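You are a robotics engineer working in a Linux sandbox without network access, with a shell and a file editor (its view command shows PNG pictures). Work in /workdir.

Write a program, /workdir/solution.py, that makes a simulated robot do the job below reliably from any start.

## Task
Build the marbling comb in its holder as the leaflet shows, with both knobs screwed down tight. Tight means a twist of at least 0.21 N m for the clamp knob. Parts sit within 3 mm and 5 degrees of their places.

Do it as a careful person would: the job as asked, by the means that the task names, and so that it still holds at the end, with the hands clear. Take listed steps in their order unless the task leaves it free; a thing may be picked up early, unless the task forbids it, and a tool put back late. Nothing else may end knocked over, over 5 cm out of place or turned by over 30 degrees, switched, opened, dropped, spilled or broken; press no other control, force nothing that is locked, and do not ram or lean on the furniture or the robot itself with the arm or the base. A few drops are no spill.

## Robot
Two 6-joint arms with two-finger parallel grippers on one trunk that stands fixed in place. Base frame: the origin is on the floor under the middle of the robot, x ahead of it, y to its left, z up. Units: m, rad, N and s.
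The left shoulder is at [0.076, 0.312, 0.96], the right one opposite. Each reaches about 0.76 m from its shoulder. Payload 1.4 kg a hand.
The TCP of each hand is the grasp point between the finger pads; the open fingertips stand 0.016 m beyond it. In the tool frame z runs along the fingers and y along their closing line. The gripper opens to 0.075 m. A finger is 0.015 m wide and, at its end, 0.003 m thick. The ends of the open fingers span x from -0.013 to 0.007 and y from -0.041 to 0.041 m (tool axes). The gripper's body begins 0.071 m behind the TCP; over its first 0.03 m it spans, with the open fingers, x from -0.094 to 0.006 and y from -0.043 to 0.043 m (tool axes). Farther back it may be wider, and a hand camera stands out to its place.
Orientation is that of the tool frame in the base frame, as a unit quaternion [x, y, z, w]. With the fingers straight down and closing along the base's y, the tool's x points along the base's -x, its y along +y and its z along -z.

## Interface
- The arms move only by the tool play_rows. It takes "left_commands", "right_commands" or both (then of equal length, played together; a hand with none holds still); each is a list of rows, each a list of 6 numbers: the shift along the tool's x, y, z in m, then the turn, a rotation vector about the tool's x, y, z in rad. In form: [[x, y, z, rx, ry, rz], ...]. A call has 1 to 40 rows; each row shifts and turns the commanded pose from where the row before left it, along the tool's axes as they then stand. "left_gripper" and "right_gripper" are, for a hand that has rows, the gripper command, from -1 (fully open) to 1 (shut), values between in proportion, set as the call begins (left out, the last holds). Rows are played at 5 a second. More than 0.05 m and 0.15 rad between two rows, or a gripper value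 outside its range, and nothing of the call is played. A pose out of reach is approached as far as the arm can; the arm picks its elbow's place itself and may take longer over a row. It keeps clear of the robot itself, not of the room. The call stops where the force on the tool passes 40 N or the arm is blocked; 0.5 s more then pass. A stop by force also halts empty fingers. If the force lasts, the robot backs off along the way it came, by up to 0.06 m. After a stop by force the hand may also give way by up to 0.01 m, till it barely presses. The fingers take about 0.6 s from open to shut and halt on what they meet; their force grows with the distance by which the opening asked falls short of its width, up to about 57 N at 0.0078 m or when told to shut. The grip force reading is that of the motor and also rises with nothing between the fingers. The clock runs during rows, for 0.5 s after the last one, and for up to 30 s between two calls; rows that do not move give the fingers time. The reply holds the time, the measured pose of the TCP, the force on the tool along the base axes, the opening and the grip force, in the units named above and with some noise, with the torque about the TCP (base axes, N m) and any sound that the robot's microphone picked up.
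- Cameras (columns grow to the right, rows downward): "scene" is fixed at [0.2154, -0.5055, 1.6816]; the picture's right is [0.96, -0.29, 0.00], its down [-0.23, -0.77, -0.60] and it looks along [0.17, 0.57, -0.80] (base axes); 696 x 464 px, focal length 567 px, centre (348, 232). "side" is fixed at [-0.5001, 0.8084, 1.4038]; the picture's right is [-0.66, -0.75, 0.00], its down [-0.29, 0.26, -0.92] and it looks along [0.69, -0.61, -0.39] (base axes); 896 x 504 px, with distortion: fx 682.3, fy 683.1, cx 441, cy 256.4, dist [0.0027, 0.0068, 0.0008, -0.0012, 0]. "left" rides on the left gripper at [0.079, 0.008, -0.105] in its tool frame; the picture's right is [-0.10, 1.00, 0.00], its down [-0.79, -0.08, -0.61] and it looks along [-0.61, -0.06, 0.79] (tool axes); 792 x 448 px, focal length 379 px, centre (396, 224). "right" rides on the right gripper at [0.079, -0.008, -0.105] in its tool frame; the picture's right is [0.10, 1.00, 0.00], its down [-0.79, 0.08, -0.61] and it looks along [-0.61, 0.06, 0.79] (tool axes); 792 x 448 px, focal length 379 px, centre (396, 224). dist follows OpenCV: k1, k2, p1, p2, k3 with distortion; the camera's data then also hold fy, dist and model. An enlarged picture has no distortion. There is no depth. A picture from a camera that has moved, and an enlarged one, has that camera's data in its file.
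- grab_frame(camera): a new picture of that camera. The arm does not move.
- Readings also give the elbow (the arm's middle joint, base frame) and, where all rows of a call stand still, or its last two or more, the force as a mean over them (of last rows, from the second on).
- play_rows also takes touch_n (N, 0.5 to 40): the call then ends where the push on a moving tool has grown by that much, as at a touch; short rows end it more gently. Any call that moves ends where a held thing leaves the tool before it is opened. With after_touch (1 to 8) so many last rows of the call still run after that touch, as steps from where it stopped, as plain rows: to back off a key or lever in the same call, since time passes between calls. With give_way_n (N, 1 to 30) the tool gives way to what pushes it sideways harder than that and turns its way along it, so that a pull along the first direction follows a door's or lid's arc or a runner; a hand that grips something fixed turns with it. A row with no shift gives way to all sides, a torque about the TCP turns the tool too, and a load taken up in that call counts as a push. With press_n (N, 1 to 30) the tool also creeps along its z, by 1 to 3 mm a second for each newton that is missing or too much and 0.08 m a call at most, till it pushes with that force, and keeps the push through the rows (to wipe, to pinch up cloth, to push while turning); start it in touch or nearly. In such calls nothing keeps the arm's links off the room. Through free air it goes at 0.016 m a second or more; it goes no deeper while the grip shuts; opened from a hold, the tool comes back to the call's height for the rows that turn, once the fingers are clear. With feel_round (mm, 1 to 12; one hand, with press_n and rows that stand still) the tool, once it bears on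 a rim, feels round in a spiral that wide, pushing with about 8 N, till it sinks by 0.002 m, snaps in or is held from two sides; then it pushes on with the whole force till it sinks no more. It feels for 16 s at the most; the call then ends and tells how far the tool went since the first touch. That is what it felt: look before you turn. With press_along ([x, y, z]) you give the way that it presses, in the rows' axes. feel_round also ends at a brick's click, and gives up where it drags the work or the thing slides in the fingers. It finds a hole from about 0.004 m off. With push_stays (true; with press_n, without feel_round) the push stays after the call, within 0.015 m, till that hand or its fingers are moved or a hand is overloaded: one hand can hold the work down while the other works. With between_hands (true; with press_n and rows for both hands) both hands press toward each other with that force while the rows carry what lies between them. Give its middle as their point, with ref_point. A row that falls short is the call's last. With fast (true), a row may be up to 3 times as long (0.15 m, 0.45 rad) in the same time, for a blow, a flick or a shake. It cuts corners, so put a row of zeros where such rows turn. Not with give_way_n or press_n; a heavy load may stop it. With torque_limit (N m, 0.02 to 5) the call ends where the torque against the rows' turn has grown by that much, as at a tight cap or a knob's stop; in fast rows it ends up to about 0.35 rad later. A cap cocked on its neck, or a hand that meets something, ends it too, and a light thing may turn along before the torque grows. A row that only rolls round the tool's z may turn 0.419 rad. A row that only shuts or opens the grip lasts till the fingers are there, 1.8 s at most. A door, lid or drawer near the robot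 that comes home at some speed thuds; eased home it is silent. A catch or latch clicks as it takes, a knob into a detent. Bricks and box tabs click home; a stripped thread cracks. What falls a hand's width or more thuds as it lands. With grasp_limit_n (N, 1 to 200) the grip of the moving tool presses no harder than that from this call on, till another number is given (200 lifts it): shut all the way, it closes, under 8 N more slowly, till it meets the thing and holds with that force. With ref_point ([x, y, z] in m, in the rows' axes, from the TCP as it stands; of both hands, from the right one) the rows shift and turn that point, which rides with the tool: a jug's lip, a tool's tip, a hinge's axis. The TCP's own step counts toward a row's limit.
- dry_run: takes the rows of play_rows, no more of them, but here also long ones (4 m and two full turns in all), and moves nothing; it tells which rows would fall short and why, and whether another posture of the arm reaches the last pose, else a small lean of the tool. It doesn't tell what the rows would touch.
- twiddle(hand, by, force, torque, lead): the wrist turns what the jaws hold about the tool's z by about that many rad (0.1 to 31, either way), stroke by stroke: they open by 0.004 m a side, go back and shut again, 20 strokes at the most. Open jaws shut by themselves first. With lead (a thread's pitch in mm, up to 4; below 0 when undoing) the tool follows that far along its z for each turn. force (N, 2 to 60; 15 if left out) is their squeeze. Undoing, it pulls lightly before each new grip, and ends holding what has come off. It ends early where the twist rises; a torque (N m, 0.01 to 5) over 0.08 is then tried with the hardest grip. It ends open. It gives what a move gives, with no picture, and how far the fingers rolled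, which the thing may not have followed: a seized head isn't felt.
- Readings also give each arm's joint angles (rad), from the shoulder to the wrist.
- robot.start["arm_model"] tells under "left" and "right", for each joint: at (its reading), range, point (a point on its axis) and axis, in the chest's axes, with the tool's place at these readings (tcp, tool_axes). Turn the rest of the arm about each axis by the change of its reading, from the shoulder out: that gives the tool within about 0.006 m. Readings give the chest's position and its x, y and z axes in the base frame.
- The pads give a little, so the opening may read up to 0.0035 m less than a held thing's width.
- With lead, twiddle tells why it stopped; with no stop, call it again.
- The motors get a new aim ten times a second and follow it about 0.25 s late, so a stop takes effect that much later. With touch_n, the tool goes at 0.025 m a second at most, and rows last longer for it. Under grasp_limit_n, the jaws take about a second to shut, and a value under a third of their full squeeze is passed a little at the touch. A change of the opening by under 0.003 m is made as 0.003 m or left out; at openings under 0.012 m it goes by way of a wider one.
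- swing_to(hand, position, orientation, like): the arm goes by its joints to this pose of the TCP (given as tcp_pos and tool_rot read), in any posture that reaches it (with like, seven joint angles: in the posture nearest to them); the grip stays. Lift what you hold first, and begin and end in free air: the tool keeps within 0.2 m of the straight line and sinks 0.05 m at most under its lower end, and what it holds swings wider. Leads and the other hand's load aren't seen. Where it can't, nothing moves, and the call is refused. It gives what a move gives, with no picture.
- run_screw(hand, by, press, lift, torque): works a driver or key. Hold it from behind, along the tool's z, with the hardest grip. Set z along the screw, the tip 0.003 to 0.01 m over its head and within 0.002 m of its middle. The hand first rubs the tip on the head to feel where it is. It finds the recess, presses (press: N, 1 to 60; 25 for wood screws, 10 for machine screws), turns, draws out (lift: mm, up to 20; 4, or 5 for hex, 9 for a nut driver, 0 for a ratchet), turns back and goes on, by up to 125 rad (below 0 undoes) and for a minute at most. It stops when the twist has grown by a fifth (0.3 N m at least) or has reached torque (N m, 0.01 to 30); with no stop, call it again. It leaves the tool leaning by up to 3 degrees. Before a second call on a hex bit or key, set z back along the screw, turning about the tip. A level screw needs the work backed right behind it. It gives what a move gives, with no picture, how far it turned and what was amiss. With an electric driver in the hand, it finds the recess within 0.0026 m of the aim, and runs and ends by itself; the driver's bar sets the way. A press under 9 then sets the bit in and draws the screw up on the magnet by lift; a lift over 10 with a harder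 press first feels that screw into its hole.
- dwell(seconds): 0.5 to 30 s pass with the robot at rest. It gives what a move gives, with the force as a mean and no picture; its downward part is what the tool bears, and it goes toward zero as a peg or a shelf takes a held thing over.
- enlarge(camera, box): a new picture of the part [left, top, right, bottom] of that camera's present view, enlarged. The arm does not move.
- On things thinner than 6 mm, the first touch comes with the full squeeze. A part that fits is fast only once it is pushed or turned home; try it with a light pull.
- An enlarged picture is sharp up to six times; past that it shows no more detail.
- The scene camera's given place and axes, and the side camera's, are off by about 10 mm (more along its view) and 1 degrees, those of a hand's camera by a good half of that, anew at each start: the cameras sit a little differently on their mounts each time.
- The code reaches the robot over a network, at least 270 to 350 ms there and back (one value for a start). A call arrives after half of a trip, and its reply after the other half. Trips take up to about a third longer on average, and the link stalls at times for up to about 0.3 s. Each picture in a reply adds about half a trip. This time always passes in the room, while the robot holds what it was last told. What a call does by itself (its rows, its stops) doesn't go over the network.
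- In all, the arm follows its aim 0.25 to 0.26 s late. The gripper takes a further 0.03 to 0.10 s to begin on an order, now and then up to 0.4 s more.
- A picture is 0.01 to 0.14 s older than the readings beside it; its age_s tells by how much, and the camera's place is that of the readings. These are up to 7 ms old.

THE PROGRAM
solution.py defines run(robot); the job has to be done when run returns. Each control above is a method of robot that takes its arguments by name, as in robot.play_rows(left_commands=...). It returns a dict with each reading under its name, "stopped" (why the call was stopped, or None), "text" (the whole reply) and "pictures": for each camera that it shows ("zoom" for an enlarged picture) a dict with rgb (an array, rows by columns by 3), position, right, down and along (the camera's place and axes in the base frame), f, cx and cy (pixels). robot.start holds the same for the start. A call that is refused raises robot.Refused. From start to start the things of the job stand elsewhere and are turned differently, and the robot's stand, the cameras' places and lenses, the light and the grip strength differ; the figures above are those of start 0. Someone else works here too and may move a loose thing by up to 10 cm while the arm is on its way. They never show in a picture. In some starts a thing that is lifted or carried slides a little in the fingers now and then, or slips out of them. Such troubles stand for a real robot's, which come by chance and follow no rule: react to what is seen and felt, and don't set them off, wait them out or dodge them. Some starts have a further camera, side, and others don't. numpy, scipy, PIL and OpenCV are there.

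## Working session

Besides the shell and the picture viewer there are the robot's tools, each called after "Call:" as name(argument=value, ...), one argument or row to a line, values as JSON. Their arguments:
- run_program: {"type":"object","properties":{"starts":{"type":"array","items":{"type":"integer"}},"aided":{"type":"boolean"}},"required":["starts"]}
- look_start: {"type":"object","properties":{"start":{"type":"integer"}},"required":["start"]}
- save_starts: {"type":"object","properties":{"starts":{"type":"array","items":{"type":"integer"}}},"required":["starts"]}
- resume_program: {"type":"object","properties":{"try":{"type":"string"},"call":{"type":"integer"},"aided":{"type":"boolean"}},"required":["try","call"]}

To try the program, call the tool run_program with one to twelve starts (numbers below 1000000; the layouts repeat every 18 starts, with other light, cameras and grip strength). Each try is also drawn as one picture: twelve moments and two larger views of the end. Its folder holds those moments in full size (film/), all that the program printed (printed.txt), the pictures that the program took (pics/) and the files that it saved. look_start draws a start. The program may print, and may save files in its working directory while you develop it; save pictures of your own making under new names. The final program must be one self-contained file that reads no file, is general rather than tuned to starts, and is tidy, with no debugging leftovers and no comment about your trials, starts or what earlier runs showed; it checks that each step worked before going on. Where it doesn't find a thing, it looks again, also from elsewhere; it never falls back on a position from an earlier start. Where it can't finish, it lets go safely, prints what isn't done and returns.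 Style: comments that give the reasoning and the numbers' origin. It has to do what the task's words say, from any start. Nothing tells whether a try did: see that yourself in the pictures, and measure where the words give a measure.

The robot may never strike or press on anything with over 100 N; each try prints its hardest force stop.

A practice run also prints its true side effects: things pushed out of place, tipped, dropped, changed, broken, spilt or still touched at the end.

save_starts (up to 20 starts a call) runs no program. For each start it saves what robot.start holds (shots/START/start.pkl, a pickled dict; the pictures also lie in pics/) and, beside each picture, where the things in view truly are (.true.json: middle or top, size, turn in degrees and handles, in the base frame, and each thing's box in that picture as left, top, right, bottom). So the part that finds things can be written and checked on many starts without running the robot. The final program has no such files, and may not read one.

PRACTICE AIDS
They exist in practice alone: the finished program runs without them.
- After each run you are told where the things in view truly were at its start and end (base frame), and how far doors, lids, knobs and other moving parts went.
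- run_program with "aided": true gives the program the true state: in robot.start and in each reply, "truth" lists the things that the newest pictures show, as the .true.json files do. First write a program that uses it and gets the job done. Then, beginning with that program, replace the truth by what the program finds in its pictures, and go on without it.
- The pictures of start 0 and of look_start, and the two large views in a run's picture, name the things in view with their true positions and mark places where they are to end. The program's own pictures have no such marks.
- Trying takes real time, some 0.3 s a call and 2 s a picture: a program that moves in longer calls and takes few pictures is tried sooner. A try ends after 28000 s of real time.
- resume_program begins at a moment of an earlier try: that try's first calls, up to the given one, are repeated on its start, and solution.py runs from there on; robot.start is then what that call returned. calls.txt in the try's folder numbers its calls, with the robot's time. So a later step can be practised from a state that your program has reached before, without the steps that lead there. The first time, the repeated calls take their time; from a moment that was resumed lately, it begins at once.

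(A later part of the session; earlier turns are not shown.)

```bash
cd /workdir; cat src/40_bench.py
```

```text
# ---------------------------------------------------------------- the bench

def spot(side, x, y, z, heading, tilt, roll=0):
    """A tool pose given for the left arm, in m and degrees (heading: toward the middle); mirrored for the right."""
    s = SIDE[side]
    return Pose([x, s * y, z], hand_turn(-s * heading * DEG, tilt * DEG) @ about(2, s * roll * DEG))


def resting(height, lean, count, period=2 * np.pi):
    """Poses over the base frame's origin, at `count` bearings."""
    return [Pose(height * UP, about(2, k * period / count) @ about(1, lean * DEG)) for k in range(count)]


# How each part usually rests, with its origin's height over the table. A pin or peg that lies leans on its head and tip.
LYING = {THICK: resting(5.9 * MM, 84.5, 12), THIN: resting(5.9 * MM, 84.5, 12), PEG: resting(7.5 * MM, 82, 12),
         KNOB: resting(12 * MM, 0, 2, np.pi / 4)}
RESTS = {THICK: resting(59.5 * MM, 0, 1), THIN: resting(59.5 * MM, 0, 1), PEG: resting(7.5 * MM, 82, 24),
         KNOB: LYING[KNOB] + resting(38 * MM, 0, 1), BLOCK: resting(26 * MM, 0, 45, np.pi), STRIP: resting(19 * MM, 0, 90, np.pi)}


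def strip_rests(strip, table):
    """How a strip may lie where it is: on the rack, on the table, or propped on the rack's ends at about 20 degrees."""
    rests = ((RACK_HEIGHT, 0), (0, 0), (7, -20), (7, 20))
    return [Pose(np.r_[strip.pose.p[:2], table + THICKNESS[strip.shape] + height * MM],
                 about(2, wrap(strip.pose.yaw, np.pi)) @ about(1, roll * DEG)) for height, roll in rests]


class Bench:
    """What stands on the table, how it is found and how a hand gets past it."""

    def __init__(self, robot):
        self.arms = {side: Arm(robot, side) for side in SIDE}
        self.calibration = Calibration(self.arms)
        self.loose, self.fitted, self.leaflet = [], [], None
        self.paint = {}  # for each kind of pin, the splashes on the table that look like its head
        self.misses = []  # things that a close look did not confirm
        self.at_work = set()  # the arms that are not parked at their sides

    @property
    def holder(self):
        return Thing(HOLDER, self.calibration.holder)

    @property
    def table(self):
        return self.holder.pose.p[2] - BAR_HEIGHT

    def leaflet_at(self, x, y):
        return Thing(LEAFLET, self.holder.pose @ Pose([x, y, 3 * MM - BAR_HEIGHT], about(1, LEAFLET_LEAN)))

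    def things(self, without=()):
        """All that is known. Until the leaflet is found, it is taken to stand all along the holder's back."""
        leaflets = [self.leaflet] if self.leaflet else [self.leaflet_at(0.04, y) for y in (-0.18, 0.18)]
        fixed = [self.holder, Thing(COUNTER, self.holder.pose)] + leaflets
        return [thing for thing in fixed + self.fitted + self.loose if thing not in without]

    def other(self, arm):
        return self.arms["left" if arm.side == "right" else "right"]

    def obstacles(self, arm, without=()):
        other = self.other(arm)
        hand = [Thing(HAND, other.pose)] + [other.held() for _ in [other.load] if other.load]
        return self.things(without) + hand * (other in self.at_work and arm in self.at_work)

    # ------------------------------------------------------------ keeping clear

    def clearance(self, arm, poses, opening, without=(), load=None, floor=0.0):
        """For a stack of tool poses: how far the hand, and a load in it, stay from the table and all things."""
        camera, opening = arm.mount @ (-CAMERA_BEHIND * MM * UP), np.broadcast_to(opening, len(poses.p))
        fingers = (poses @ hand_corners(opening))[..., 2].min(-1) + 3 * MM  # their tips may all but touch the table
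        lowest = np.minimum(fingers, (poses @ camera)[..., 2] - CAMERA_RADIUS * MM)
        gaps, things = lowest - self.table + floor, self.obstacles(arm, without)
        # The plate that carries the arms reaches 0.13 m ahead at shoulder height.
        for point, radius in ((camera, CAMERA_RADIUS * MM), (np.array([-0.044, 0, -0.085]), 0.05), (np.zeros(3), 0.04)):
            gaps = np.minimum(gaps, (poses @ point - [0.13, 0, 0.96])[..., ::2].max(-1) - radius)
        # Its foot reaches 0.15 m ahead up to a height of 0.85 m, and the robot keeps the wrist's joints 63 mm from that.
        wrist = link_ends(arm.side, arm.joints(poses))[:, 1:, ::2]
        gaps = np.minimum(gaps, norm((wrist - [0.15, 0.85]).clip(0)).min(-1) - 0.063)
        cloud = np.vstack([thing.pose @ thing.shape.skin for thing in things])
        middles = poses @ np.array([0, 0, -0.08])
        cloud = cloud[np.all((cloud > middles.min(0, initial=9) - 0.16) & (cloud < middles.max(0, initial=-9) + 0.16), 1)]
        tree = cKDTree(cloud)
        for k in np.flatnonzero(gaps > 0):
            near = cloud[tree.query_ball_point(middles[k], 0.15)]
            near = near[near[:, 2] > lowest[k] - 0.04]
            gaps[k] = hand_distance(poses[k].inv @ near, opening[k], camera).min(initial=min(gaps[k], 0.04))
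        if load:
            points = poses @ (load.pose @ load.shape.skin[::len(load.shape.skin) // 250 + 1])
            gaps = np.minimum(gaps, np.minimum(points[..., 2] - self.table, points[..., 0] - 0.13).min(-1))
            for thing in things:
                gaps = np.minimum(gaps, thing.distance(points).min(-1))
        return gaps

    def detours(self, arm, start, goal):
        """Yields ways between two poses, as their corners in joint space: raised ever higher, then at random."""
        first, last, raising = arm.joints(start), arm.joints(goal), np.array([0, -1, 0, 1, 0, 0])  # keeps the tool's tilt
        for up, down in sorted(grid(*[(0, 0.08, 0.17, 0.3, 0.45)] * 2), key=sum):
            yield [first] + [(q + by * raising).clip(JOINT_LOW, JOINT_HIGH) for q, by in ((first, up), (last, down)) if by] + [last]
        steps = RANDOM.uniform([0, 0.6], [0.6, 1], (2000, 2))[..., None] * goal.minus(start)
        scatter = np.linspace(0.03, 0.15, 2000)[:, None, None] * (RANDOM.normal(size=(2000, 2, 3)) + 0.7 * UP)
        vias = start.turned(steps[..., 3:], start.p) + steps[..., :3] + scatter
        fine = (arm.leeway(vias) > 0.05) & np.all((vias.p > [0.22, -0.55, 0.8]) & (vias.p < [0.75, 0.55, 1.2]), -1)
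        corners = arm.joints(vias[fine.all(1)])
        for pair in corners[::len(corners) // 75 + 1]:
            yield [first, *pair, last]

    def route(self, arm, start, goal, opening, without=(), load=None):
        """Poses to swing through from start to goal, and the pace that is safe."""
        detours, best, most = self.detours(arm, start, goal), None, -1.0
        for tried in range(400):
            corners = np.array(next(detours, best))
            if tried > 100 and len(best) > 2:  # bend the best way so far
                corners = best.copy()
                corners[1:-1] = RANDOM.normal(best[1:-1], 0.05).clip(JOINT_LOW, JOINT_HIGH)
            legs = [np.linspace(a, b, int(np.abs(b - a).max() / 0.03) + 2) for a, b in zip(corners, corners[1:])]
            poses = forward(arm.side, np.vstack(legs) + arm.offsets)
            from_ends = np.array([norm(poses.p - poses.p[k]) for k in (0, -1)])
            # Under way, the hand stays above whatever may have been put on the table unseen.
            gaps = self.clearance(arm, poses, opening, without, load, -np.minimum(0.055, 0.2 * from_ends.min(0)))

            def spare(wanted, widening):
                return np.min(gaps - np.minimum(wanted, (gaps[[0, -1], None] - 2 * MM + widening * from_ends).min(0)))

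            # The arm cuts corners by up to a centimetre at speed, but less so near a move's ends.
            if spare(15 * MM, 0.25) >= 0:
                return forward(arm.side, corners[1:] + arm.offsets), 1.0
            if spare(7 * MM, 0.05) > most:
                best, most = corners, spare(7 * MM, 0.05)
            if tried >= 24 and most >= 0:
                break
        if most < -2 * MM:
            raise Trouble(f"there is no clear way for the {arm.side} hand")
        return forward(arm.side, best[1:] + arm.offsets), 0.35

    def go(self, arm, goal, opening=None, without=(), pace=1.0, **options):
        """Takes a hand through free air to a pose."""
        if arm.leeway(goal) < 0:
            raise Trouble("a pose is out of reach")
        if arm not in self.at_work:  # unless both were set to work, one hand waits at its side
            for other in list(self.at_work):
                self.park(other)
            self.at_work.add(arm)
        if opening is not None and self.clearance(arm, arm.pose[None], opening)[0] < 6 * MM and opening < arm.opening - 3 * MM:
            arm.rise(0.03, pace=0.4)  # else the closing fingers would catch what they have just let go
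        for _ in range(3):  # the robot may cut a swing short to keep clear of itself
            arm.find_aim()
            way, safe = self.route(arm, arm.pose, goal, max(arm.opening, opening or 0), without, arm.load)
            stopped = arm.swing(*way, pace=min(pace, safe), opening=opening, **options)
            arm.check_load()
            if stopped != "fell short":
                break
        if stopped:
            raise Trouble(f"the {arm.side} hand stopped on its way: {stopped}")

    def park(self, arm):
        self.go(arm, spot(arm.side, 0.28, 0.43, 0.98, 10, 12), hold=1)
        self.at_work.remove(arm)

    # ------------------------------------------------------------ looking round

    def vantages(self, arm, points, count=500):
        """Random free poses of a hand, and how well its camera sees each of the points from there (0 to 1)."""
        x, y, z, heading, tilt, roll = RANDOM.uniform([0.22, -0.05, 0.9, -60, -10, -40], [0.66, 0.52, 1.03, 100, 50, 40], (8 * count, 6)).T
        s = SIDE[arm.side]
        poses = Pose(np.c_[x, s * y, z], hand_turn(-s * heading * DEG, tilt * DEG) @ about(2, roll * DEG))
        poses = poses[arm.leeway(poses) > 0.2][:count]
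        poses = poses[self.clearance(arm, poses, 0.0, floor=-0.09) > 0.03]  # over whatever may stand unknown
        probe, values = arm.foresee(0.0), []
        for pose in poses:
            probe.pose = pose @ arm.mount
            seen = probe.shows(probe.project(points), 20)
            for thing in (self.holder, self.leaflet or self.leaflet_at(0.15, 0)):
                seen[seen] = ~thing.hides(probe.pose.p, points[seen], 4 * MM)
            values.append(seen * np.minimum(1, (0.32 / norm(points - probe.pose.p)) ** 2))
        return poses, np.array(values)

    def viewpoint(self, arm, points, opening, near=None, shun=None, without=()):
        """A free pose from which a hand's camera sees the points well: close by, `near` a tool pose, and not from `shun`."""
        count, middle, probe = 4000, points.mean(0), arm.foresee(opening)
        aside = 260 if arm.load else 60  # a thing in the hand takes up the middle of the picture
        heading, tilt, roll, column, row, distance = RANDOM.uniform([-1.4, -0.2, -0.7, 396 - aside, 50, 0.15],
                                                                    [1.4, 1.1, 0.7, 396 + aside, 150, 0.5], (count, 6)).T
        R = hand_turn(bearing(middle - arm.base) + heading, tilt) @ about(2, roll)
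        sight = unit(np.c_[np.c_[column, row] - probe.centre, np.full(count, probe.f)]) * distance[:, None]
        poses = Pose(middle - (R @ (arm.mount @ sight)[..., None])[..., 0], R)
        steep = unit((poses @ arm.mount).p - middle)[:, 2]
        worth = np.minimum(1, 0.19 / distance) * np.clip(steep / 0.45, 0.01, 1)
        if near is not None:
            worth = worth / (1 + 0.4 * norm(poses.minus(near)[:, 3:]))
        if shun is not None:
            worth = worth * np.clip(norm(poses @ arm.mount.p - shun) / 0.12, 0.2, 1)
        order = np.argsort(-worth)
        order = order[arm.leeway(poses[order]) > 0.15]
        free = (k for some in np.array_split(order, 20)
                for k in some[self.clearance(arm, poses[some], opening, load=arm.load) > 0.015])
        screens, best, best_worth = self.obstacles(arm, without), None, 0.0
        for k in free:
            if worth[k] < best_worth:
                break
            probe.pose = poses[k] @ arm.mount
            seen = probe.shows(probe.project(points), 10)
            for thing in screens + [arm.held(poses[k]) for _ in [arm.load] if arm.load]:
                seen[seen] = ~thing.hides(probe.pose.p, points[seen], MM)
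            if worth[k] * seen.mean() ** 2 > best_worth:
                best, best_worth = poses[k], worth[k] * seen.mean() ** 2
        note("viewpoint", arm.side, len(order), round(best_worth, 2))  # DEV
        if best is None:
            raise Trouble(f"the {arm.side} camera has no view of its work")
        return best

    def sweep(self, arm, count, near=None):
        """Yields views that show the arm's half of the table, or the place `near`, from different sides."""
        points = grid(np.arange(0.3, 0.79, 0.03), SIDE[arm.side] * np.arange(-0.09, 0.53, 0.03), [self.table + 0.01])
        points = points[self.holder.distance(points) > 0.005]
        wanted = np.ones(len(points)) if near is None else np.exp(-(norm(points - near) / 0.15) ** 2)
        poses, values = self.vantages(arm, points)
        wanted = wanted / (values.mean(0) + 0.03) ** 0.5  # nooks that few poses show count the more
        for _ in range(count):
            best = (values * wanted).sum(1).argmax()
            wanted = wanted * np.exp(-values[best])
            values[norm(poses.p - poses.p[best]) < 0.09] *= 0.3
            self.go(arm, poses[best], 0.0, hold=1)
            yield arm.look()

    def survey(self):
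        """Calibrates both arms on the holder and returns views of the whole table."""
        views = []
        for arm in self.arms.values():
            self.park(arm)
        for side, arm in self.arms.items():
            for x in (0.27, 0.32, 0.37):
                if x > 0.27:  # something dark lay behind the fingers
                    self.go(arm, spot(side, x, 0.45, 0.95, -20, 12), hold=1)
                views.append(arm.look())
                arm.white = views[-1].white
                if arm.find_mount(views[-1:]):
                    break
            else:
                raise Trouble(f"the {side} camera does not show its fingers")
            for pose in self.sighting_poses(arm):
                if arm.leeway(pose) > 0.1:
                    self.go(arm, pose, 0.0, hold=1)
                    views.append(arm.look())
                    self.calibration.sight(views[-1])
            if len(self.calibration.sightings[side]) < 3:
                raise Trouble(f"the {side} camera does not find the holder")
            for view in self.sweep(arm, 4):
                views.append(view)
                self.calibration.sight(view, 1)
        for view in views:
            self.arms[view.side].place(view)
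        return views

    def sighting_poses(self, arm):
        """Postures that tell the six joints' offsets apart. The first ones are safe with the holder unknown."""
        yield spot(arm.side, 0.42, 0.10, 1.0, 10, 24)
        yield spot(arm.side, 0.31, 0.10, 0.96, 12, 35, -30)
        if not self.calibration.sightings[arm.side]:
            yield spot(arm.side, 0.36, 0.28, 0.97, 20, 35)
        if self.calibration.sightings[arm.side]:
            x, y, _ = self.holder.pose.p * [1, SIDE[arm.side], 1]
            yield spot(arm.side, x - 0.08, y + 0.12, 0.92, 10, 45)
            yield spot(arm.side, x - 0.12, y + 0.22, 0.92, 62, 33, 35)
            yield spot(arm.side, x - 0.12, y + 0.37, 0.93, 34, 45)

    # ------------------------------------------------------------ finding things

    def scan(self, views):
        screens = [self.holder.pose @ HOLDER.solids[k].skin() for k in (0, -1, -2)]  # the bar and its two posts
        return Scan(views, screens + [thing.pose @ thing.shape.skin for thing in [self.leaflet] + self.fitted])

    def may_lie(self, thing):
        """Whether a thing is on the table and not behind the leaflet, and a raised knob has a block under it."""
        (x, y, z), (behind, aside, _) = (frame.pose.inv @ thing.pose.p for frame in (self.holder, self.leaflet))
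        blocks = [block.distance(thing.pose.p[None])[0] for block in self.loose if block.shape is BLOCK]
        afloat = thing.shape is KNOB and z + BAR_HEIGHT > 25 * MM and min(blocks, default=1) > 14 * MM
        return TABLE_FRONT < x < TABLE_BACK and y < TABLE_SIDE and (behind < 0 or abs(aside) > 0.21) and not afloat

    def candidates(self, scan, shape, rests, count, taken=()):
        """The things that are most likely parts of a kind, by their colours and their fit to the views' edges."""
        small, misses, found = len(shape.skin) < 500, [miss for miss in self.misses if miss.shape is shape], []
        search = scan.search(shape, [rest + self.table * UP for rest in rests], 0.05 if small else 0.3, taken)
        search = (entry for entry in search if self.may_lie(entry[1]))
        for score, thing in itertools.islice(search, count and count + small + len(misses)):
            spread = [3 * MM, 3 * MM, 1.5 * MM, DEG, DEG, 12 * DEG] if small else [4 * MM, 4 * MM, 2 * MM, 0.5 * DEG, 0.5 * DEG, 2 * DEG]
            fit = track(scan.views, thing, spread, (3, 2) if small else (8, 5, 3, 2), [self.holder], thing.pose.p)
            note("candidate", shape.name, round(score, 2), round(fit.share, 2), fit.count, (self.holder.pose.inv @ fit.pose.p / MM).round(), round(fit.pose.yaw / DEG))  # DEV
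            doubts = sum(norm(miss.pose.p - fit.pose.p) < 0.015 for miss in misses)
            found.append((score * fit.share * 0.5 ** doubts, thing.at(fit.pose)))
        return [thing for _, thing in sorted(found, key=lambda entry: -entry[0])[:count]]

    def find_things(self, views):
        """Finds all that stands on the table in views of it. The hands must be empty."""
        if not self.leaflet:
            spread = [0.022, 0.06, 0.5 * MM, 0.001, 0.001, 0.08]
            fits = [locate(views, self.leaflet_at(0.11, 0), spread, [self.holder], tries=0) for _ in range(2)]
            self.leaflet = Thing(LEAFLET, max(fits, key=lambda fit: fit.count).pose)
        scan, counts = self.scan(views), collections.Counter(KIT) - collections.Counter(thing.shape for thing in self.fitted)
        known = [thing for thing in self.loose if thing.shape in THICKNESS and thing not in self.misses]
        self.loose = [thing for thing in self.loose if thing.shape is RACK]
        self.find_strips(scan, [shape for shape in THICKNESS if counts[shape]], known)
        for shape in (BLOCK, THICK, THIN, PEG, KNOB):
            rests, taken = RESTS[shape], [thing for thing in self.loose if shape is BLOCK and thing.shape in THICKNESS]
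            if shape in self.paint:  # by now a pin may have fallen
                rests, taken = rests + LYING[shape][:1], self.paint[shape]
            elif shape in (THICK, THIN):
                self.paint[shape] = [thing for _, thing in scan.search(shape, [LYING[shape][0] + self.table * UP], 0.08)]
            self.loose += self.candidates(scan, shape, rests, counts[shape], taken)

    def find_strips(self, scan, shapes, known):
        """Finds the strips. Unless one lies where it is known, the cork is told by its speckles: it is three times as grainy."""
        def corkiness(strip):
            return sum(1 if old.shape is CORK else -1 for old in known if norm(old.pose.p - strip.pose.p) < 0.025) + grain(strip)

        def grain(strip):
            points, values = strip.pose @ (grid((-15, 15), np.arange(-160, 161, 2), [0]) * MM), [[0.01]]
            for view in scan.views:
                pixels = view.project(points)
                step = 1.5 * unit(view.project(points + MM * strip.pose.R[:, 1]) - pixels)
                before, here, after = (view.brightness(pixels + k * step) for k in (-1, 0, 1))
                sharp = view.shows(pixels, 5) & (norm(points - view.pose.p) < 0.33) & (view.sample("wood", pixels) > 0.3)
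                values.append(np.abs(before + after - 2 * here)[sharp])
            return np.median(np.concatenate(values))

        strips = self.candidates(scan, STRIP, RESTS[STRIP], len(shapes))
        if len(strips) < len(shapes):
            raise Trouble("a strip is not in sight")
        for strip, shape in zip(sorted(strips, key=corkiness, reverse=True), shapes):
            fits = [track(scan.views, Thing(shape, rest), [2 * MM, 2 * MM, MM, 0.5 * DEG, 0.5 * DEG, DEG], (6, 4, 3, 2), [self.holder], rest.p)
                    for rest in strip_rests(Thing(shape, strip.pose), self.table)]
            note("strip", shape.name, [round(fit.score, 2) for fit in fits])  # DEV
            pose = max(fits, key=lambda fit: fit.score).pose
            if not self.loose:  # the cork starts on the rack's far half
                self.loose.append(Thing(RACK, level(np.r_[pose.p[:2], self.table], pose.yaw) @ Pose([-38 * MM, 0, 0])))
            self.loose.append(Thing(shape, pose))
```

```bash
cd /workdir; sed -n 1,330p src/60_building.py
```

```text
# ---------------------------------------------------------------- fitting the parts

RELEASE = 11 * MM  # a pin or peg is let go this far above its seat, where the fingers are well clear of the bar
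CORK_TOP = HEAD + CORK_THICKNESS
CLAMP_TOP = CORK_TOP + CLAMP_THICKNESS
# Each part's place in the pin bar's frame, in the leaflet's order, each row from right to left.
PLACES = ([(shape, (x, y, HEAD / 2)) for shape, holes in ((THICK, THICK_HOLES), (THIN, THIN_HOLES), (PEG, PEG_HOLES)) for x, y, _ in holes]
          + [(CORK, (0, 0, CORK_TOP)), (CLAMP, (0, 0, CLAMP_TOP))] + [(KNOB, (0, s * STUD_Y, CLAMP_TOP + 12)) for s in (-1, 1)])
HOME = 2.2 * MM  # a part may stand this high over its place: the 3 mm allowed, less the error of measuring it
FLAT = np.pi / 4  # from one flat of a knob to the next
SNUG, TIGHT = 0.12, 0.35  # N m beyond the joints' friction; the 0.21 asked for, with room for readings that scatter by 0.05
KNOB_OPENING = 42 * MM  # wide enough to swing round a knob's corners
LIGHT_GRIP, FIRM_GRIP = 10, 35  # N


def tops(shape):
    """The points of a part by which it is judged to be home, and pressed there."""
    return grid([0], (-110, 110), [0]) * MM if shape in THICKNESS else HEAD / 2 * MM * UP[None]


class Builder(Fetcher):
    """Fits the parts. The soft joints make each small move half a millimetre wrong, so all fits end by touch.

    A place is a thing at the pose where it belongs; it is in `fitted` once the part is there.
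    """

    def fetch_for(self, place, goals, lift):
        """Gets the small part that is due, from the right, into a hand. Returns the arm and the best of the goal poses."""
        parts = sorted((thing for thing in self.loose if thing.shape is place.shape), key=lambda thing: thing.pose.p[1])
        onward = self.fitting(self.find(place.shape), goals, lift)
        parts = [part for part in parts if part.pose.p[1] < parts[0].pose.p[1] + 0.15]
        arm = self.fetch(max(parts, key=lambda part: (self.plan(part, onward, 0) or [0])[0]), onward)
        score, tools = self.rate(arm, arm.load.pose[None], goals, 1.0, np.array([arm.width + PLAY - 2 * MM]), lift)
        if score[0] == 0:
            raise Trouble(f"a {place.shape.name} sits badly in the fingers")
        return arm, tools[0] @ arm.load.pose

    def sight_bar(self, views, bar, point, others):
        """The pin bar's pose as the views show it round a point, or else `bar`.

        Much of the bar gets hidden, so it is first found together with its holder and all that is fitted, and each
        time from where the holder is known to be. Strips have 0.7 mm of play on the studs: the last fit is without them.
        """
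        holder, heads, layers = self.holder.pose, [], []
        for thing in self.fitted:
            at = holder.inv @ thing.pose.p
            if thing.shape in THICKNESS:
                layers += [Prism(s.corners, s.foot + at[2], s.top + at[2]) for s in thing.shape.solids if isinstance(s, Prism)]
            elif thing.shape is not KNOB:
                heads.append(Rod(thing.shape.head / MM, (0, HEAD - 0.8), at[:2] / MM, step=1.5))
        whole = Thing(Shape("comb", HOLDER.solids + heads + layers), holder)
        fit = locate(views, whole, [1.5 * MM] * 3 + [0.2 * DEG] * 3, others, point, by_colour=False, tries=5)
        strips = [thing.at(fit.pose @ holder.inv @ thing.pose) for thing in self.fitted if thing.shape in THICKNESS]
        last = track(views, Thing(Shape("comb", BAR.solids + heads), fit.pose), [0.5 * MM] * 3 + [0.2 * DEG] * 3, (3, 2), others + strips, point)
        note("bar", round(fit.share, 2), fit.count, ((fit.pose @ (holder.inv @ point) - point) / MM).round(1), (fit.pose.minus(holder)[3:] / DEG).round(1), round(last.share, 2), last.count, ((last.pose @ (fit.pose.inv @ point) - point) / MM).round(1))  # DEV
        for view in views:  # DEV
            keep(view, *others, Thing(BAR, last.pose))  # DEV
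        return last.pose if last.share > 0.75 and last.count >= 20 else fit.pose if fit.share > 0.65 and fit.count >= 30 else bar

    def sight_part(self, arm, bar, spread):
        """Measures the held pin, peg or knob and the bar under it in one picture. Returns the bar's pose."""
        arm.check_load()
        tip = arm.load.shape.tip
        view = arm.look(arm.held().pose @ (0.6 * tip), 0.15)
        held = arm.held()
        for doubt in (spread, 2.5, 5):  # it may have slid in the fingers
            fit = locate([view], held, doubt * in_own_axes(held.pose, [1.3, 0.8, 1.3, 0.8, 2.5, 0]), [Thing(BAR, bar + -2.5 * MM * UP)], by_colour=False)
            note("in hand", round(fit.share, 2), fit.count, (turn_vector((held.pose.inv @ fit.pose).R) / DEG).round(1), "tip", ((held.pose.inv @ fit.pose @ tip - tip) / MM).round(1))  # DEV
            if fit.share > 0.76:
                arm.load.pose, held.pose = arm.pose.inv @ fit.pose, fit.pose
                return self.sight_bar([view], bar, held.pose @ tip, [held])
        keep(view, held.at(fit.pose))  # DEV
        raise Trouble(f"a {held.shape.name} is not in the hand as it should be")

    def sight_strip(self, arm, bar, spread):
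        """Measures the held strip with the other hand's camera, and the bar too while it shows. Returns the bar's pose."""
        arm.check_load()
        views, fits = self.stud_views(self.other(arm)), []
        held, hand = arm.held(), Thing(HAND, arm.pose)
        for doubt in (spread, 3, 5, 3):  # with only one of its ends found, three quarters of the outline still fit
            guess = held.at(max(fits, key=lambda fit: fit.count).pose) if len(fits) == 3 else held
            fits.append(locate(views, guess, doubt * in_own_axes(held.pose, [1.5, 1.5, 0.7, 0.4, 0.7, 0.7]), [hand], by_colour=False, tries=6))
            note("in hand", round(fits[-1].share, 2), fits[-1].count, ((held.pose.inv @ fits[-1].pose).minus(Pose()) / UNITS).round(1))  # DEV
            if fits[-1].share > 0.88:
                break
        fit = max(fits, key=lambda fit: fit.share)
        if fit.share > 0.72:
            arm.load.pose, held.pose = arm.pose.inv @ fit.pose, fit.pose
        for view in views:  # DEV
            keep(view, held)  # DEV
        high = (bar.inv @ held.pose.p)[2] - THICKNESS[held.shape] > (STUD_HEIGHT + 6) * MM
        return self.sight_bar(views, bar, bar.p, [held, hand]) if high else bar

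    def stud_views(self, arm):
        return [arm.look(stud - 0.008 * UP, 0.18) for stud in self.holder.pose @ STUD_TOPS]

    def sight_seat(self, place, views, bar):
        """The pose of a part that is in its place or up to 20 mm over it, or None if the views do not show it there.

        It is measured against the bar in the same views, as the joints' play shifts both by up to 4 mm.
        """
        shape, back = place.shape, self.holder.pose.inv
        shift = self.sight_bar(views, bar, place.pose.p, [place.at(bar @ back @ place.pose)]) @ back
        others = [thing.at(shift @ thing.pose) for thing in [self.holder] + self.fitted if thing is not place]
        seat = shift @ place.pose
        spins, spread = ((0, FLAT / 2), [0.7, 0.7, 2, 1, 1, 6]) if shape is KNOB else ((0,), [0.7, 0.7, 2, 1.5, 1, 0.3])
        guesses = [seat @ level(rise * MM * UP, spin) for rise in (0, 5, 10, 15) for spin in spins]
        fit = best_of(views, place, guesses, spread, others, by_colour=False)
        colour = shape in (THICK, THIN, PEG) and colour_match(views[0], seat, shape.patches[:1])
        note("seated", shape.name, round(fit.share, 2), fit.count, round(colour, 2), (fit.pose.minus(seat) / UNITS).round(1))  # DEV
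        for view in views:  # DEV
            keep(view, place.at(fit.pose))  # DEV
        off = fit.pose.p - seat.p
        if fit.share > 0.7 and off[2] > -4 * MM and norm(off[:2]) < 4 * MM:  # else it has fitted the part below
            return shift.inv @ fit.pose
        return place.pose if colour > 0.4 else None

    def confirm(self, place, views, bar):
        """Checks that a part which has been let go is down in its place."""
        seen = self.sight_seat(place, views, bar)
        if seen is None or (seen @ tops(place.shape) - place.pose @ tops(place.shape))[:, 2].max() > HOME:
            raise Trouble(f"a {place.shape.name} does not seem to sit in its place")

    # ------------------------------------------------------------ pins and pegs

    def insert(self, place):
        """Sets a pin or peg into its hole in the bar."""
        if place in self.fitted:
            return
        bar, length = self.holder.pose, norm(place.shape.tip) - HEAD / 2 * MM
        hole = bar.inv @ place.pose.p * [1, 1, 0]
        arm, goal = self.fetch_for(place, level(place.pose.p + RELEASE * UP, HEADINGS), length - 5 * MM)
        pin = arm.load

        def tool(height):  # with the tip that far over the hole
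            return bar @ level(hole + height * UP - pin.shape.tip, goal.yaw - bar.yaw) @ pin.pose.inv

        def tip():
            return bar.inv @ arm.held().pose @ pin.shape.tip - hole

        self.go(arm, tool(8 * MM), hold=2)
        for _ in range(5):
            bar = self.sight_part(arm, bar, 1)
            for _ in range(3):
                arm.settle(tool(2.5 * MM), pin.pose @ pin.shape.tip, (0.5 * MM, 1.5 * MM), 5)
                bar = self.sight_part(arm, bar, 0.7)
                note("off", (tip() / MM).round(1))  # DEV
                if norm(tip()[:2]) < 0.7 * MM:
                    break
            arm.line(arm.aim_for(tool(-8 * MM)), pace=0.07, hold=1)
            note("in", (tip() / MM).round(1))  # DEV
            if -4.5 * MM < tip()[2] < -2.5 * MM:  # the point rubs on the rim
                arm.line(arm.aim + -4 * MM * UP, pace=0.07, hold=1)
            for _ in range(3):
                if tip()[2] < -4.5 * MM:
                    break
                # The tip stands on the bar, which tells its range from the camera. Draw it across the hole.
                bar = self.sight_part(arm, bar, 1)
                sight = bar.inv @ (arm.pose @ arm.mount.p) - hole - tip()
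                miss = tip() - sight * np.clip(tip()[2] / sight[2], -0.02, 0.02)
                arm.line(arm.aim + bar.R @ (-(miss + 1.5 * MM * unit(miss)) * [1, 1, 0]), pace=0.02, hold=2)
                note("drawn", (miss / MM).round(1), (tip() / MM).round(1))  # DEV
            if tip()[2] < -4.5 * MM:
                bar = self.sight_part(arm, bar, 1)  # the pin may as well have tipped in the fingers
                note("seen", (tip() / MM).round(1))  # DEV
                if tip()[2] < -3 * MM and norm(tip()[:2]) < 3 * MM:
                    break
            arm.line(arm.command(tool(7 * MM)), pace=0.2, hold=2)
        else:
            raise Trouble(f"a {pin.shape.name} does not enter its hole")
        arm.line(arm.aim_for(tool(RELEASE - length)), pace=0.15, hold=1, touch_n=15)
        note("down", (tip() / MM).round(1))  # DEV
        self.let_go(arm, 0.025)
        self.confirm(place, [arm.look(place.pose.p, 0.13)], bar)
        self.fitted.append(place)

    # ------------------------------------------------------------ strips

    def lower_over(self, arm, studs, over, depth, sight):
        """Lowers the held part over studs till they are `depth` deep in it.

        `over` is its pose in the bar's frame with the underside level with their tops; `sight` measures it and the bar.
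        Returns the bar's pose as last seen.
        """
        part, bar, holes = arm.load, self.holder.pose, over.inv @ studs
        turns = np.arange(1, 40) * np.pi / 4
        spiral = 3.3 * MM * np.sin(turns / 10)[:, None] * about(2, turns)[..., 0]  # out and back in, five times round

        def tool(height):
            return bar @ (over + height * UP) @ part.pose.inv

        def offsets():
            return bar.inv @ arm.held().pose @ holes - studs

        for _ in range(5):
            bar = sight(arm, bar, 1.5)
            for _ in range(3):
                arm.settle(tool(3 * MM), part.pose @ holes.mean(0), (0.5 * MM, 1.5 * MM), 4)
                bar = sight(arm, bar, 0.7)
                note("off", (offsets() / MM).round(1).tolist())  # DEV
                if norm(offsets()[:, :2]).max() < 0.8 * MM:
                    break
            arm.line(arm.aim_for(tool(-9 * MM)), pace=0.07, hold=1)
            for rub in range(3):
                if rub:
                    arm.play(arm.aim + spiral, hold=1)
                bar = sight(arm, bar, 1)
                note("on", rub, (offsets() / MM).round(1).tolist(), arm.force)  # DEV
                if offsets()[:, 2].max() < -depth and norm(offsets()[:, :2]).max() < 3 * MM:
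                    return bar
            arm.line(arm.command(tool(14 * MM)), pace=0.2, hold=2)
        raise Trouble(f"a {part.shape.name} does not go over its stud")

    def fetch_strip(self, strip, goal):
        """Gets a strip into a hand that can bring it to the goal. Returns the arm.

        No arm reaches the holder with a hand that points down, as it must to take a strip off the rack.
        So the other hand takes it over, by its faces.
        """
        edges, faces = GRIPS[strip.shape], FACE_GRIPS[strip.shape]
        scores = {}
        for giver in self.arms.values():  # the taker's camera must point away from the giver, not to block its view
            fit = faces.fit * (SIDE[giver.side] * faces.poses.R[:, 1, 2] < 0)
            scores[giver] = self.rate(self.other(giver), faces.poses, goal[None], fit[:, None], faces.width + PLAY, 0.015, [strip])[0]

        def pairs(giver, holds):
            return scores[giver] * (SIDE[giver.side] * (holds.inv.p[..., 1, None] - faces.poses.inv.p[:, 1]) > HANDS_APART)

        onward = np.array([pairs(arm, edges.poses).max(1) * edges.firm for arm in scores])
        if strip.shape is CORK and (self.plan(strip, onward, 0) or [0])[0] < 0.15:  # the clamp bar lies too close to it
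            self.put_away(self.fetch(self.find(CLAMP), self.movable(self.find(CLAMP))))
        giver = self.fetch(strip, onward)
        best = pairs(giver, giver.load.pose).argmax()
        note("face", faces.poses.inv.p[best] / MM, round(bearing(faces.poses.inv.R[best][:, 2]) / DEG), faces.poses.inv.R[best][2, 1].round(), scores[giver][best].round(2))  # DEV
        return self.hand_over(giver, faces.poses[best], faces.width[best])

    def lay(self, place):
        """Lays a strip over the studs, while the other hand's camera watches."""
        if place in self.fitted:
            return
        bar, over = self.holder.pose, Pose((STUD_HEIGHT * MM + THICKNESS[place.shape]) * UP)
        arm = self.fetch_strip(self.find(place.shape), bar @ over + -7 * MM * UP)
        helper = self.other(arm)
        self.go(arm, bar @ over @ arm.load.pose.inv + 15 * MM * UP, pace=0.6, hold=2)
        self.at_work.add(helper)
        shown = np.array([(-4, 0, -8), (-4, 0, -18), (-27, 0, -45), (0, 0, 30), (-22, 40, 30), (22, -40, 30)])  # stud, bar and strip
        points = bar @ (STUD_TOPS[:, None] + shown * MM).reshape(-1, 3)
        self.go(helper, self.viewpoint(helper, points, 0.0), 0.0, hold=2)
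        bar = self.lower_over(arm, STUD_TOPS, over, 3 * MM, self.sight_strip)
        # The strip rides down on the lower finger, and the arm springs up by some 4 mm when rid of the clamp bar.
        arm.play([], arm.width + (24 if place.shape is CLAMP else 16) * MM, hold=4)
        arm.load = None
        arm.line(arm.aim @ Pose(-0.055 * UP), pace=0.3, hold=1)
        self.confirm(place, self.stud_views(helper), bar)
        self.fitted.append(place)
        self.park(helper)

    # ------------------------------------------------------------ knobs

    def bring_knobs_near(self):
        """Sets far knobs down within easy reach, while the clamp bar is still there to rake them."""
        for knob in [thing for thing in self.loose if thing.shape is KNOB]:
            onward = self.movable(knob)
            if norm((knob.pose.p - self.nearest(knob).base)[:2]) > 0.56 or (self.plan(knob, onward, 0) or [0])[0] < 0.5:
                self.put_away(self.fetch(knob, onward))

    def screw_on(self, place):
        """Sets a knob on its stud, over which it drops by 6 mm before its thread bites, and screws it down."""
        stud = STUD_TOPS[norm(self.holder.pose @ STUD_TOPS - place.pose.p).argmin()]
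        if place not in self.fitted:
            arm, goal = self.fetch_for(place, level(self.holder.pose @ (stud - KNOB.tip - 5 * MM * UP), HEADINGS), 0.015)
            self.go(arm, (goal + 13 * MM * UP) @ arm.load.pose.inv, hold=2)
            self.lower_over(arm, stud[None], self.holder.pose.inv @ goal + 5 * MM * UP, 4 * MM, self.sight_part)
            self.let_go(arm)
            self.fitted.append(place)
            checkpoint(self, f"on{int(stud[1] > 0)}")  # DEV
        self.tighten(place)

    def turning_room(self, place):
        """The arm and grip with which a hand swings farthest round a knob on its stud, and its least and greatest heading."""
        options = []
        for arm, tilt in itertools.product(self.arms.values(), np.arange(35, 81, 5) * DEG):
            grip = Pose(7 * MM * UP, hand_turn(0, tilt).T) @ Pose(-3 * MM * UP)  # a little high, for the fingers to clear the clamp bar
            headings = bearing(place.pose.p - arm.base) + np.arange(-100, 101, 5) * DEG
            tools = level(place.pose.p, headings) @ grip.inv
            free = np.minimum(arm.leeway(tools + -2 * MM * UP), arm.leeway(tools + 18 * MM * UP)) > 0.07
            free[free] = self.clearance(arm, tools[free], KNOB_OPENING, [place]) > 2 * MM
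            for run in np.split(np.arange(len(free)), np.flatnonzero(np.diff(free)) + 1):
                first, last = headings[run[[0, -1]]]
                if free[run[0]] and last - first > FLAT:
                    flats = int((last - first - 0.01) / FLAT)
                    spare = (last - first - flats * FLAT) / 2
                    worth = flats + min(spare, 0.1) - 0.3 * abs(tilt - 45 * DEG)
                    options.append((worth, arm, grip, first + 0.7 * spare, last - 0.7 * spare))
        if not options:
            raise Trouble("no hand can turn a knob")
        return max(options, key=lambda option: option[0])[1:]

    def sight_knob(self, arm, place):
        """A knob's pose on its stud, as high and as turned as a hand's camera shows it."""
        view = arm.look(place.pose.p, 0.15)
        guesses = [place.pose @ level(rise * MM * UP, spin) for rise in (1, 5) for spin in (0, FLAT / 2)]
        fit = best_of([view], place, guesses, [1.5, 1.5, 1.5, 1, 1, 6], self.things([place]), by_colour=False)
        note("knob", round(fit.share, 2), fit.count, ((fit.pose.p - place.pose.p) / MM).round(1), round(wrap(fit.pose.yaw, FLAT) / DEG, 1))  # DEV
        keep(view, place.at(fit.pose))  # DEV
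        if fit.share < 0.7:
            raise Trouble("a knob is not seen on its stud")
        return level(np.r_[place.pose.p[:2], fit.pose.p[2]], fit.pose.yaw)

    def tighten(self, place):
        """Screws a knob down. The hand is tilted, so it can't roll: it swings round the stud, stroke by stroke."""
        arm, grip, least, most = self.turning_room(place)
        note("ROOM", arm.side, round(np.arccos(-grip.R[2, 2]) / DEG), round(least / DEG), round(most / DEG))  # DEV

        def tool(heading):
            return level(knob.p, heading) @ grip.inv

        def arc(first, last, drop=0.0):
            return [arm.command(tool(heading) + -drop * UP) for heading in np.linspace(first, last, int(abs(last - first) / 0.13) + 2)]

        def heading():
            return (arm.pose @ grip).yaw

        def swing_back():
            first = most - (most - knob.yaw) % FLAT
            arm.play([arm.aim] * 3 + arc(heading(), first), KNOB_OPENING, hold=2)
            return first
```

```bash
cd /workdir; sed -n '331,$p' src/60_building.py; cat src/90_run.py
```

```text
        def twist():  # in small steps, not to strip the thread; the middle one of the last three readings counts
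            aim, readings = heading(), []
            arm.play([], 0.0, hold=3, grasp_limit_n=FIRM_GRIP)
            while aim > least and (len(readings) < 3 or np.median(readings[-3:]) < TIGHT):
                aim -= 2.5 * DEG
                arm.play([arm.command(tool(aim))], hold=2)
                readings.append(arm.torque[2] - np.clip(np.median(idle), 0, 0.1))
                note("twist", round((first - heading()) / DEG, 1), round((heading() - aim) / DEG, 1), round(arm.opening / MM, 1), arm.force, arm.torque, round(readings[-1], 2))  # DEV
            return np.median(readings[-3:]) if len(readings) >= 3 else SNUG

        knob, idle, reached = place.pose + 18 * MM * UP, [0.05], 0.0  # idle: the torques read after free strokes
        self.go(arm, tool((least + most) / 2), KNOB_OPENING, hold=2)
        knob = self.sight_knob(arm, place)
        for stroke in range(60):
            first, snug = swing_back(), reached >= SNUG
            arm.find_aim()
            if snug or stroke % 6 == 5:  # it sinks by a millimetre a turn, and once snug it can slip in the fingers
                knob = self.sight_knob(arm, place)
                first = swing_back()
            arm.settle(tool(first), grip.p, (1.5 * MM, 2 * MM), 2)
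            self.grasp(arm, KNOB, 0.031, LIGHT_GRIP)
            if not snug:
                stopped = arm.play(arc(first, least, 1.5 * MM), hold=2, torque_limit=SNUG)
                snug = stopped or heading() > least + 4 * DEG or arm.torque[2] > np.median(idle) + SNUG or arm.opening > arm.width + MM
                note("stroke", stroke, round((first - heading()) / DEG, 1), round((heading() - least) / DEG, 1), round(arm.opening / MM, 1), arm.force, arm.torque, snug)  # DEV
                idle += [] if stopped else [arm.torque[2]]
            if snug:
                checkpoint(self, f"snug{int(knob.p[1] > self.holder.pose.p[1])}")  # DEV
                reached = twist()
                if reached >= TIGHT:
                    break
            knob = level(knob.p, heading())
        else:
            raise Trouble("a knob does not come tight")
        arm.play([arm.command(tool(heading()))], hold=2)
        arm.play([], KNOB_OPENING, hold=3)
        arm.rise(0.03, hold=2)
        self.confirm(place, [arm.look(place.pose.p, 0.15)], self.holder.pose)

    # ------------------------------------------------------------ when a step has not worked

    def press(self, point, depth):
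        """Presses a point down with the tips of the closed fingers."""
        arm = min(self.arms.values(), key=lambda arm: norm(point - arm.base))
        heading, tilt = grid(np.arange(-40, 41, 20), np.arange(20, 71, 10)).T * DEG
        tools = Pose(point + 4 * MM * UP, hand_turn(bearing(point - arm.base) + heading, tilt)) @ Pose(np.array([-6, 0, -15]) * MM)
        score = self.reach(arm, tools, 0.03) * self.room(arm, tools, np.zeros(len(tilt)), 0.03) * (1 - 0.2 * tilt)
        tool = tools[score.argmax()]
        self.go(arm, tool + HOVER, 0.0, hold=1)
        self.descend(arm, tool)
        arm.shift(-(depth + 0.012) * UP, pace=0.2, hold=1, touch_n=8)
        arm.line(arm.command(tool + HOVER), pace=0.4)

    def review(self, place):
        """Looks whether a part has got to its place after all, and presses it home if it stands high."""
        self.fitted, points = [thing for thing in self.fitted if thing is not place], tops(place.shape)
        for _ in range(3):
            seen = self.sight_seat(place, [self.view_of(self.nearest(place), place)], self.holder.pose)
            if seen is None:
                return
            heights = (seen @ points - place.pose @ points)[:, 2]
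            if place.shape is KNOB or heights.max() < HOME:
                self.fitted.append(place)
                return
            self.press((seen @ points)[heights.argmax()], heights.max())
        raise Trouble(f"a {place.shape.name} does not go home")

    def empty_hands(self):
        """Draws the hands up from where they are and sets down what they hold."""
        for arm in sorted(self.at_work, key=lambda arm: arm.load is not None):
            with contextlib.suppress(Trouble):
                arm.check_load()
            if not arm.load and arm.reply[arm.side + "_grip_force"] > 3:
                arm.play([], arm.opening + PLAY, hold=3)
            arm.rise(0.055, pace=0.3, hold=1)
            if arm.load:
                self.put_away(arm)
            elif len(self.at_work) > 1:
                self.park(arm)

    def recover(self, place=None):
        """Empties the hands and finds anew where everything is."""
        spots = [(arm, arm.pose.p * [1, 1, 0] + self.table * UP) for arm in self.at_work]
        self.empty_hands()
        if place:
            self.review(place)
        if self.leaflet and place not in self.fitted:
            views = [view for arm, spot_ in spots for view in self.sweep(arm, 2, spot_)]
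            for arm in sorted(self.arms.values(), key=lambda arm: arm not in self.at_work):
                views += self.sweep(arm, 4)
            self.find_things(views)

    def persist(self, step, *place):
        """Does a step, and after a trouble looks round and does it again. Returns whether it has worked."""
        for attempt in range(6):
            try:
                if attempt:
                    self.recover(*place)
                step(*place)
                return True
            except (Trouble, ValueError) as trouble:  # the latter from a fit or a plan that has nothing to go by
                note("TROUBLE", trouble, "/".join(f"{f.name}:{f.lineno}" for f in __import__("traceback").extract_tb(trouble.__traceback__)))  # DEV
                print(f"Trouble: {trouble}.")
        return False

    # ------------------------------------------------------------ the job

    def get_ready(self):
        if not self.leaflet:
            self.find_things(self.survey())

    def build(self):
        """Builds the comb. Returns the names of the parts that are not fitted."""
        ready = self.persist(self.get_ready)
        checkpoint(self, "survey")  # DEV
        for done, (shape, at) in enumerate(PLACES):
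            if done < FIRST[0]: continue  # DEV
            note("STEP", done, shape.name, max(arm.reply["clock"] for arm in self.arms.values()), round(_time.process_time()))  # DEV
            step = self.screw_on if shape is KNOB else self.lay if shape in THICKNESS else self.insert
            if ready and shape is CORK:
                self.persist(self.bring_knobs_near)
                checkpoint(self, "near")  # DEV
            if not (ready and self.persist(step, Thing(shape, self.holder.pose @ Pose(np.array(at) * MM)))):
                note("GIVEN UP", done); print("GIVEN UP", done); self.persist(self.recover)  # DEV
                if shape not in THICKNESS: continue  # DEV
                return [shape.name for shape, _ in PLACES[done:]]
            checkpoint(self, f"done{done}")  # DEV
        return []

    def withdraw(self):
        """Leaves both hands empty and clear of the work."""
        for _ in range(3):
            with contextlib.suppress(Trouble, ValueError):
                self.empty_hands()
                for arm in list(self.at_work):
                    self.park(arm)
                return
        for arm in self.at_work:
            if arm.load:  # with no place found for it, it is lowered till it rests
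                arm.rise(self.table - arm.pose.p[2], touch_n=6)
                self.let_go(arm, 0.06)


def run(robot):
    _ONLINE[0], robot = True, Counting(robot)  # DEV
    builder = Builder(robot)
    left = builder.build()
    builder.withdraw()
    note("END", left, max(arm.reply["clock"] for arm in builder.arms.values()), round(_time.process_time()), __import__("resource").getrusage(0).ru_maxrss // 1024)  # DEV
    print("Not fitted: " + ", ".join(left) if left else "The comb is built and both knobs are tight.")
```

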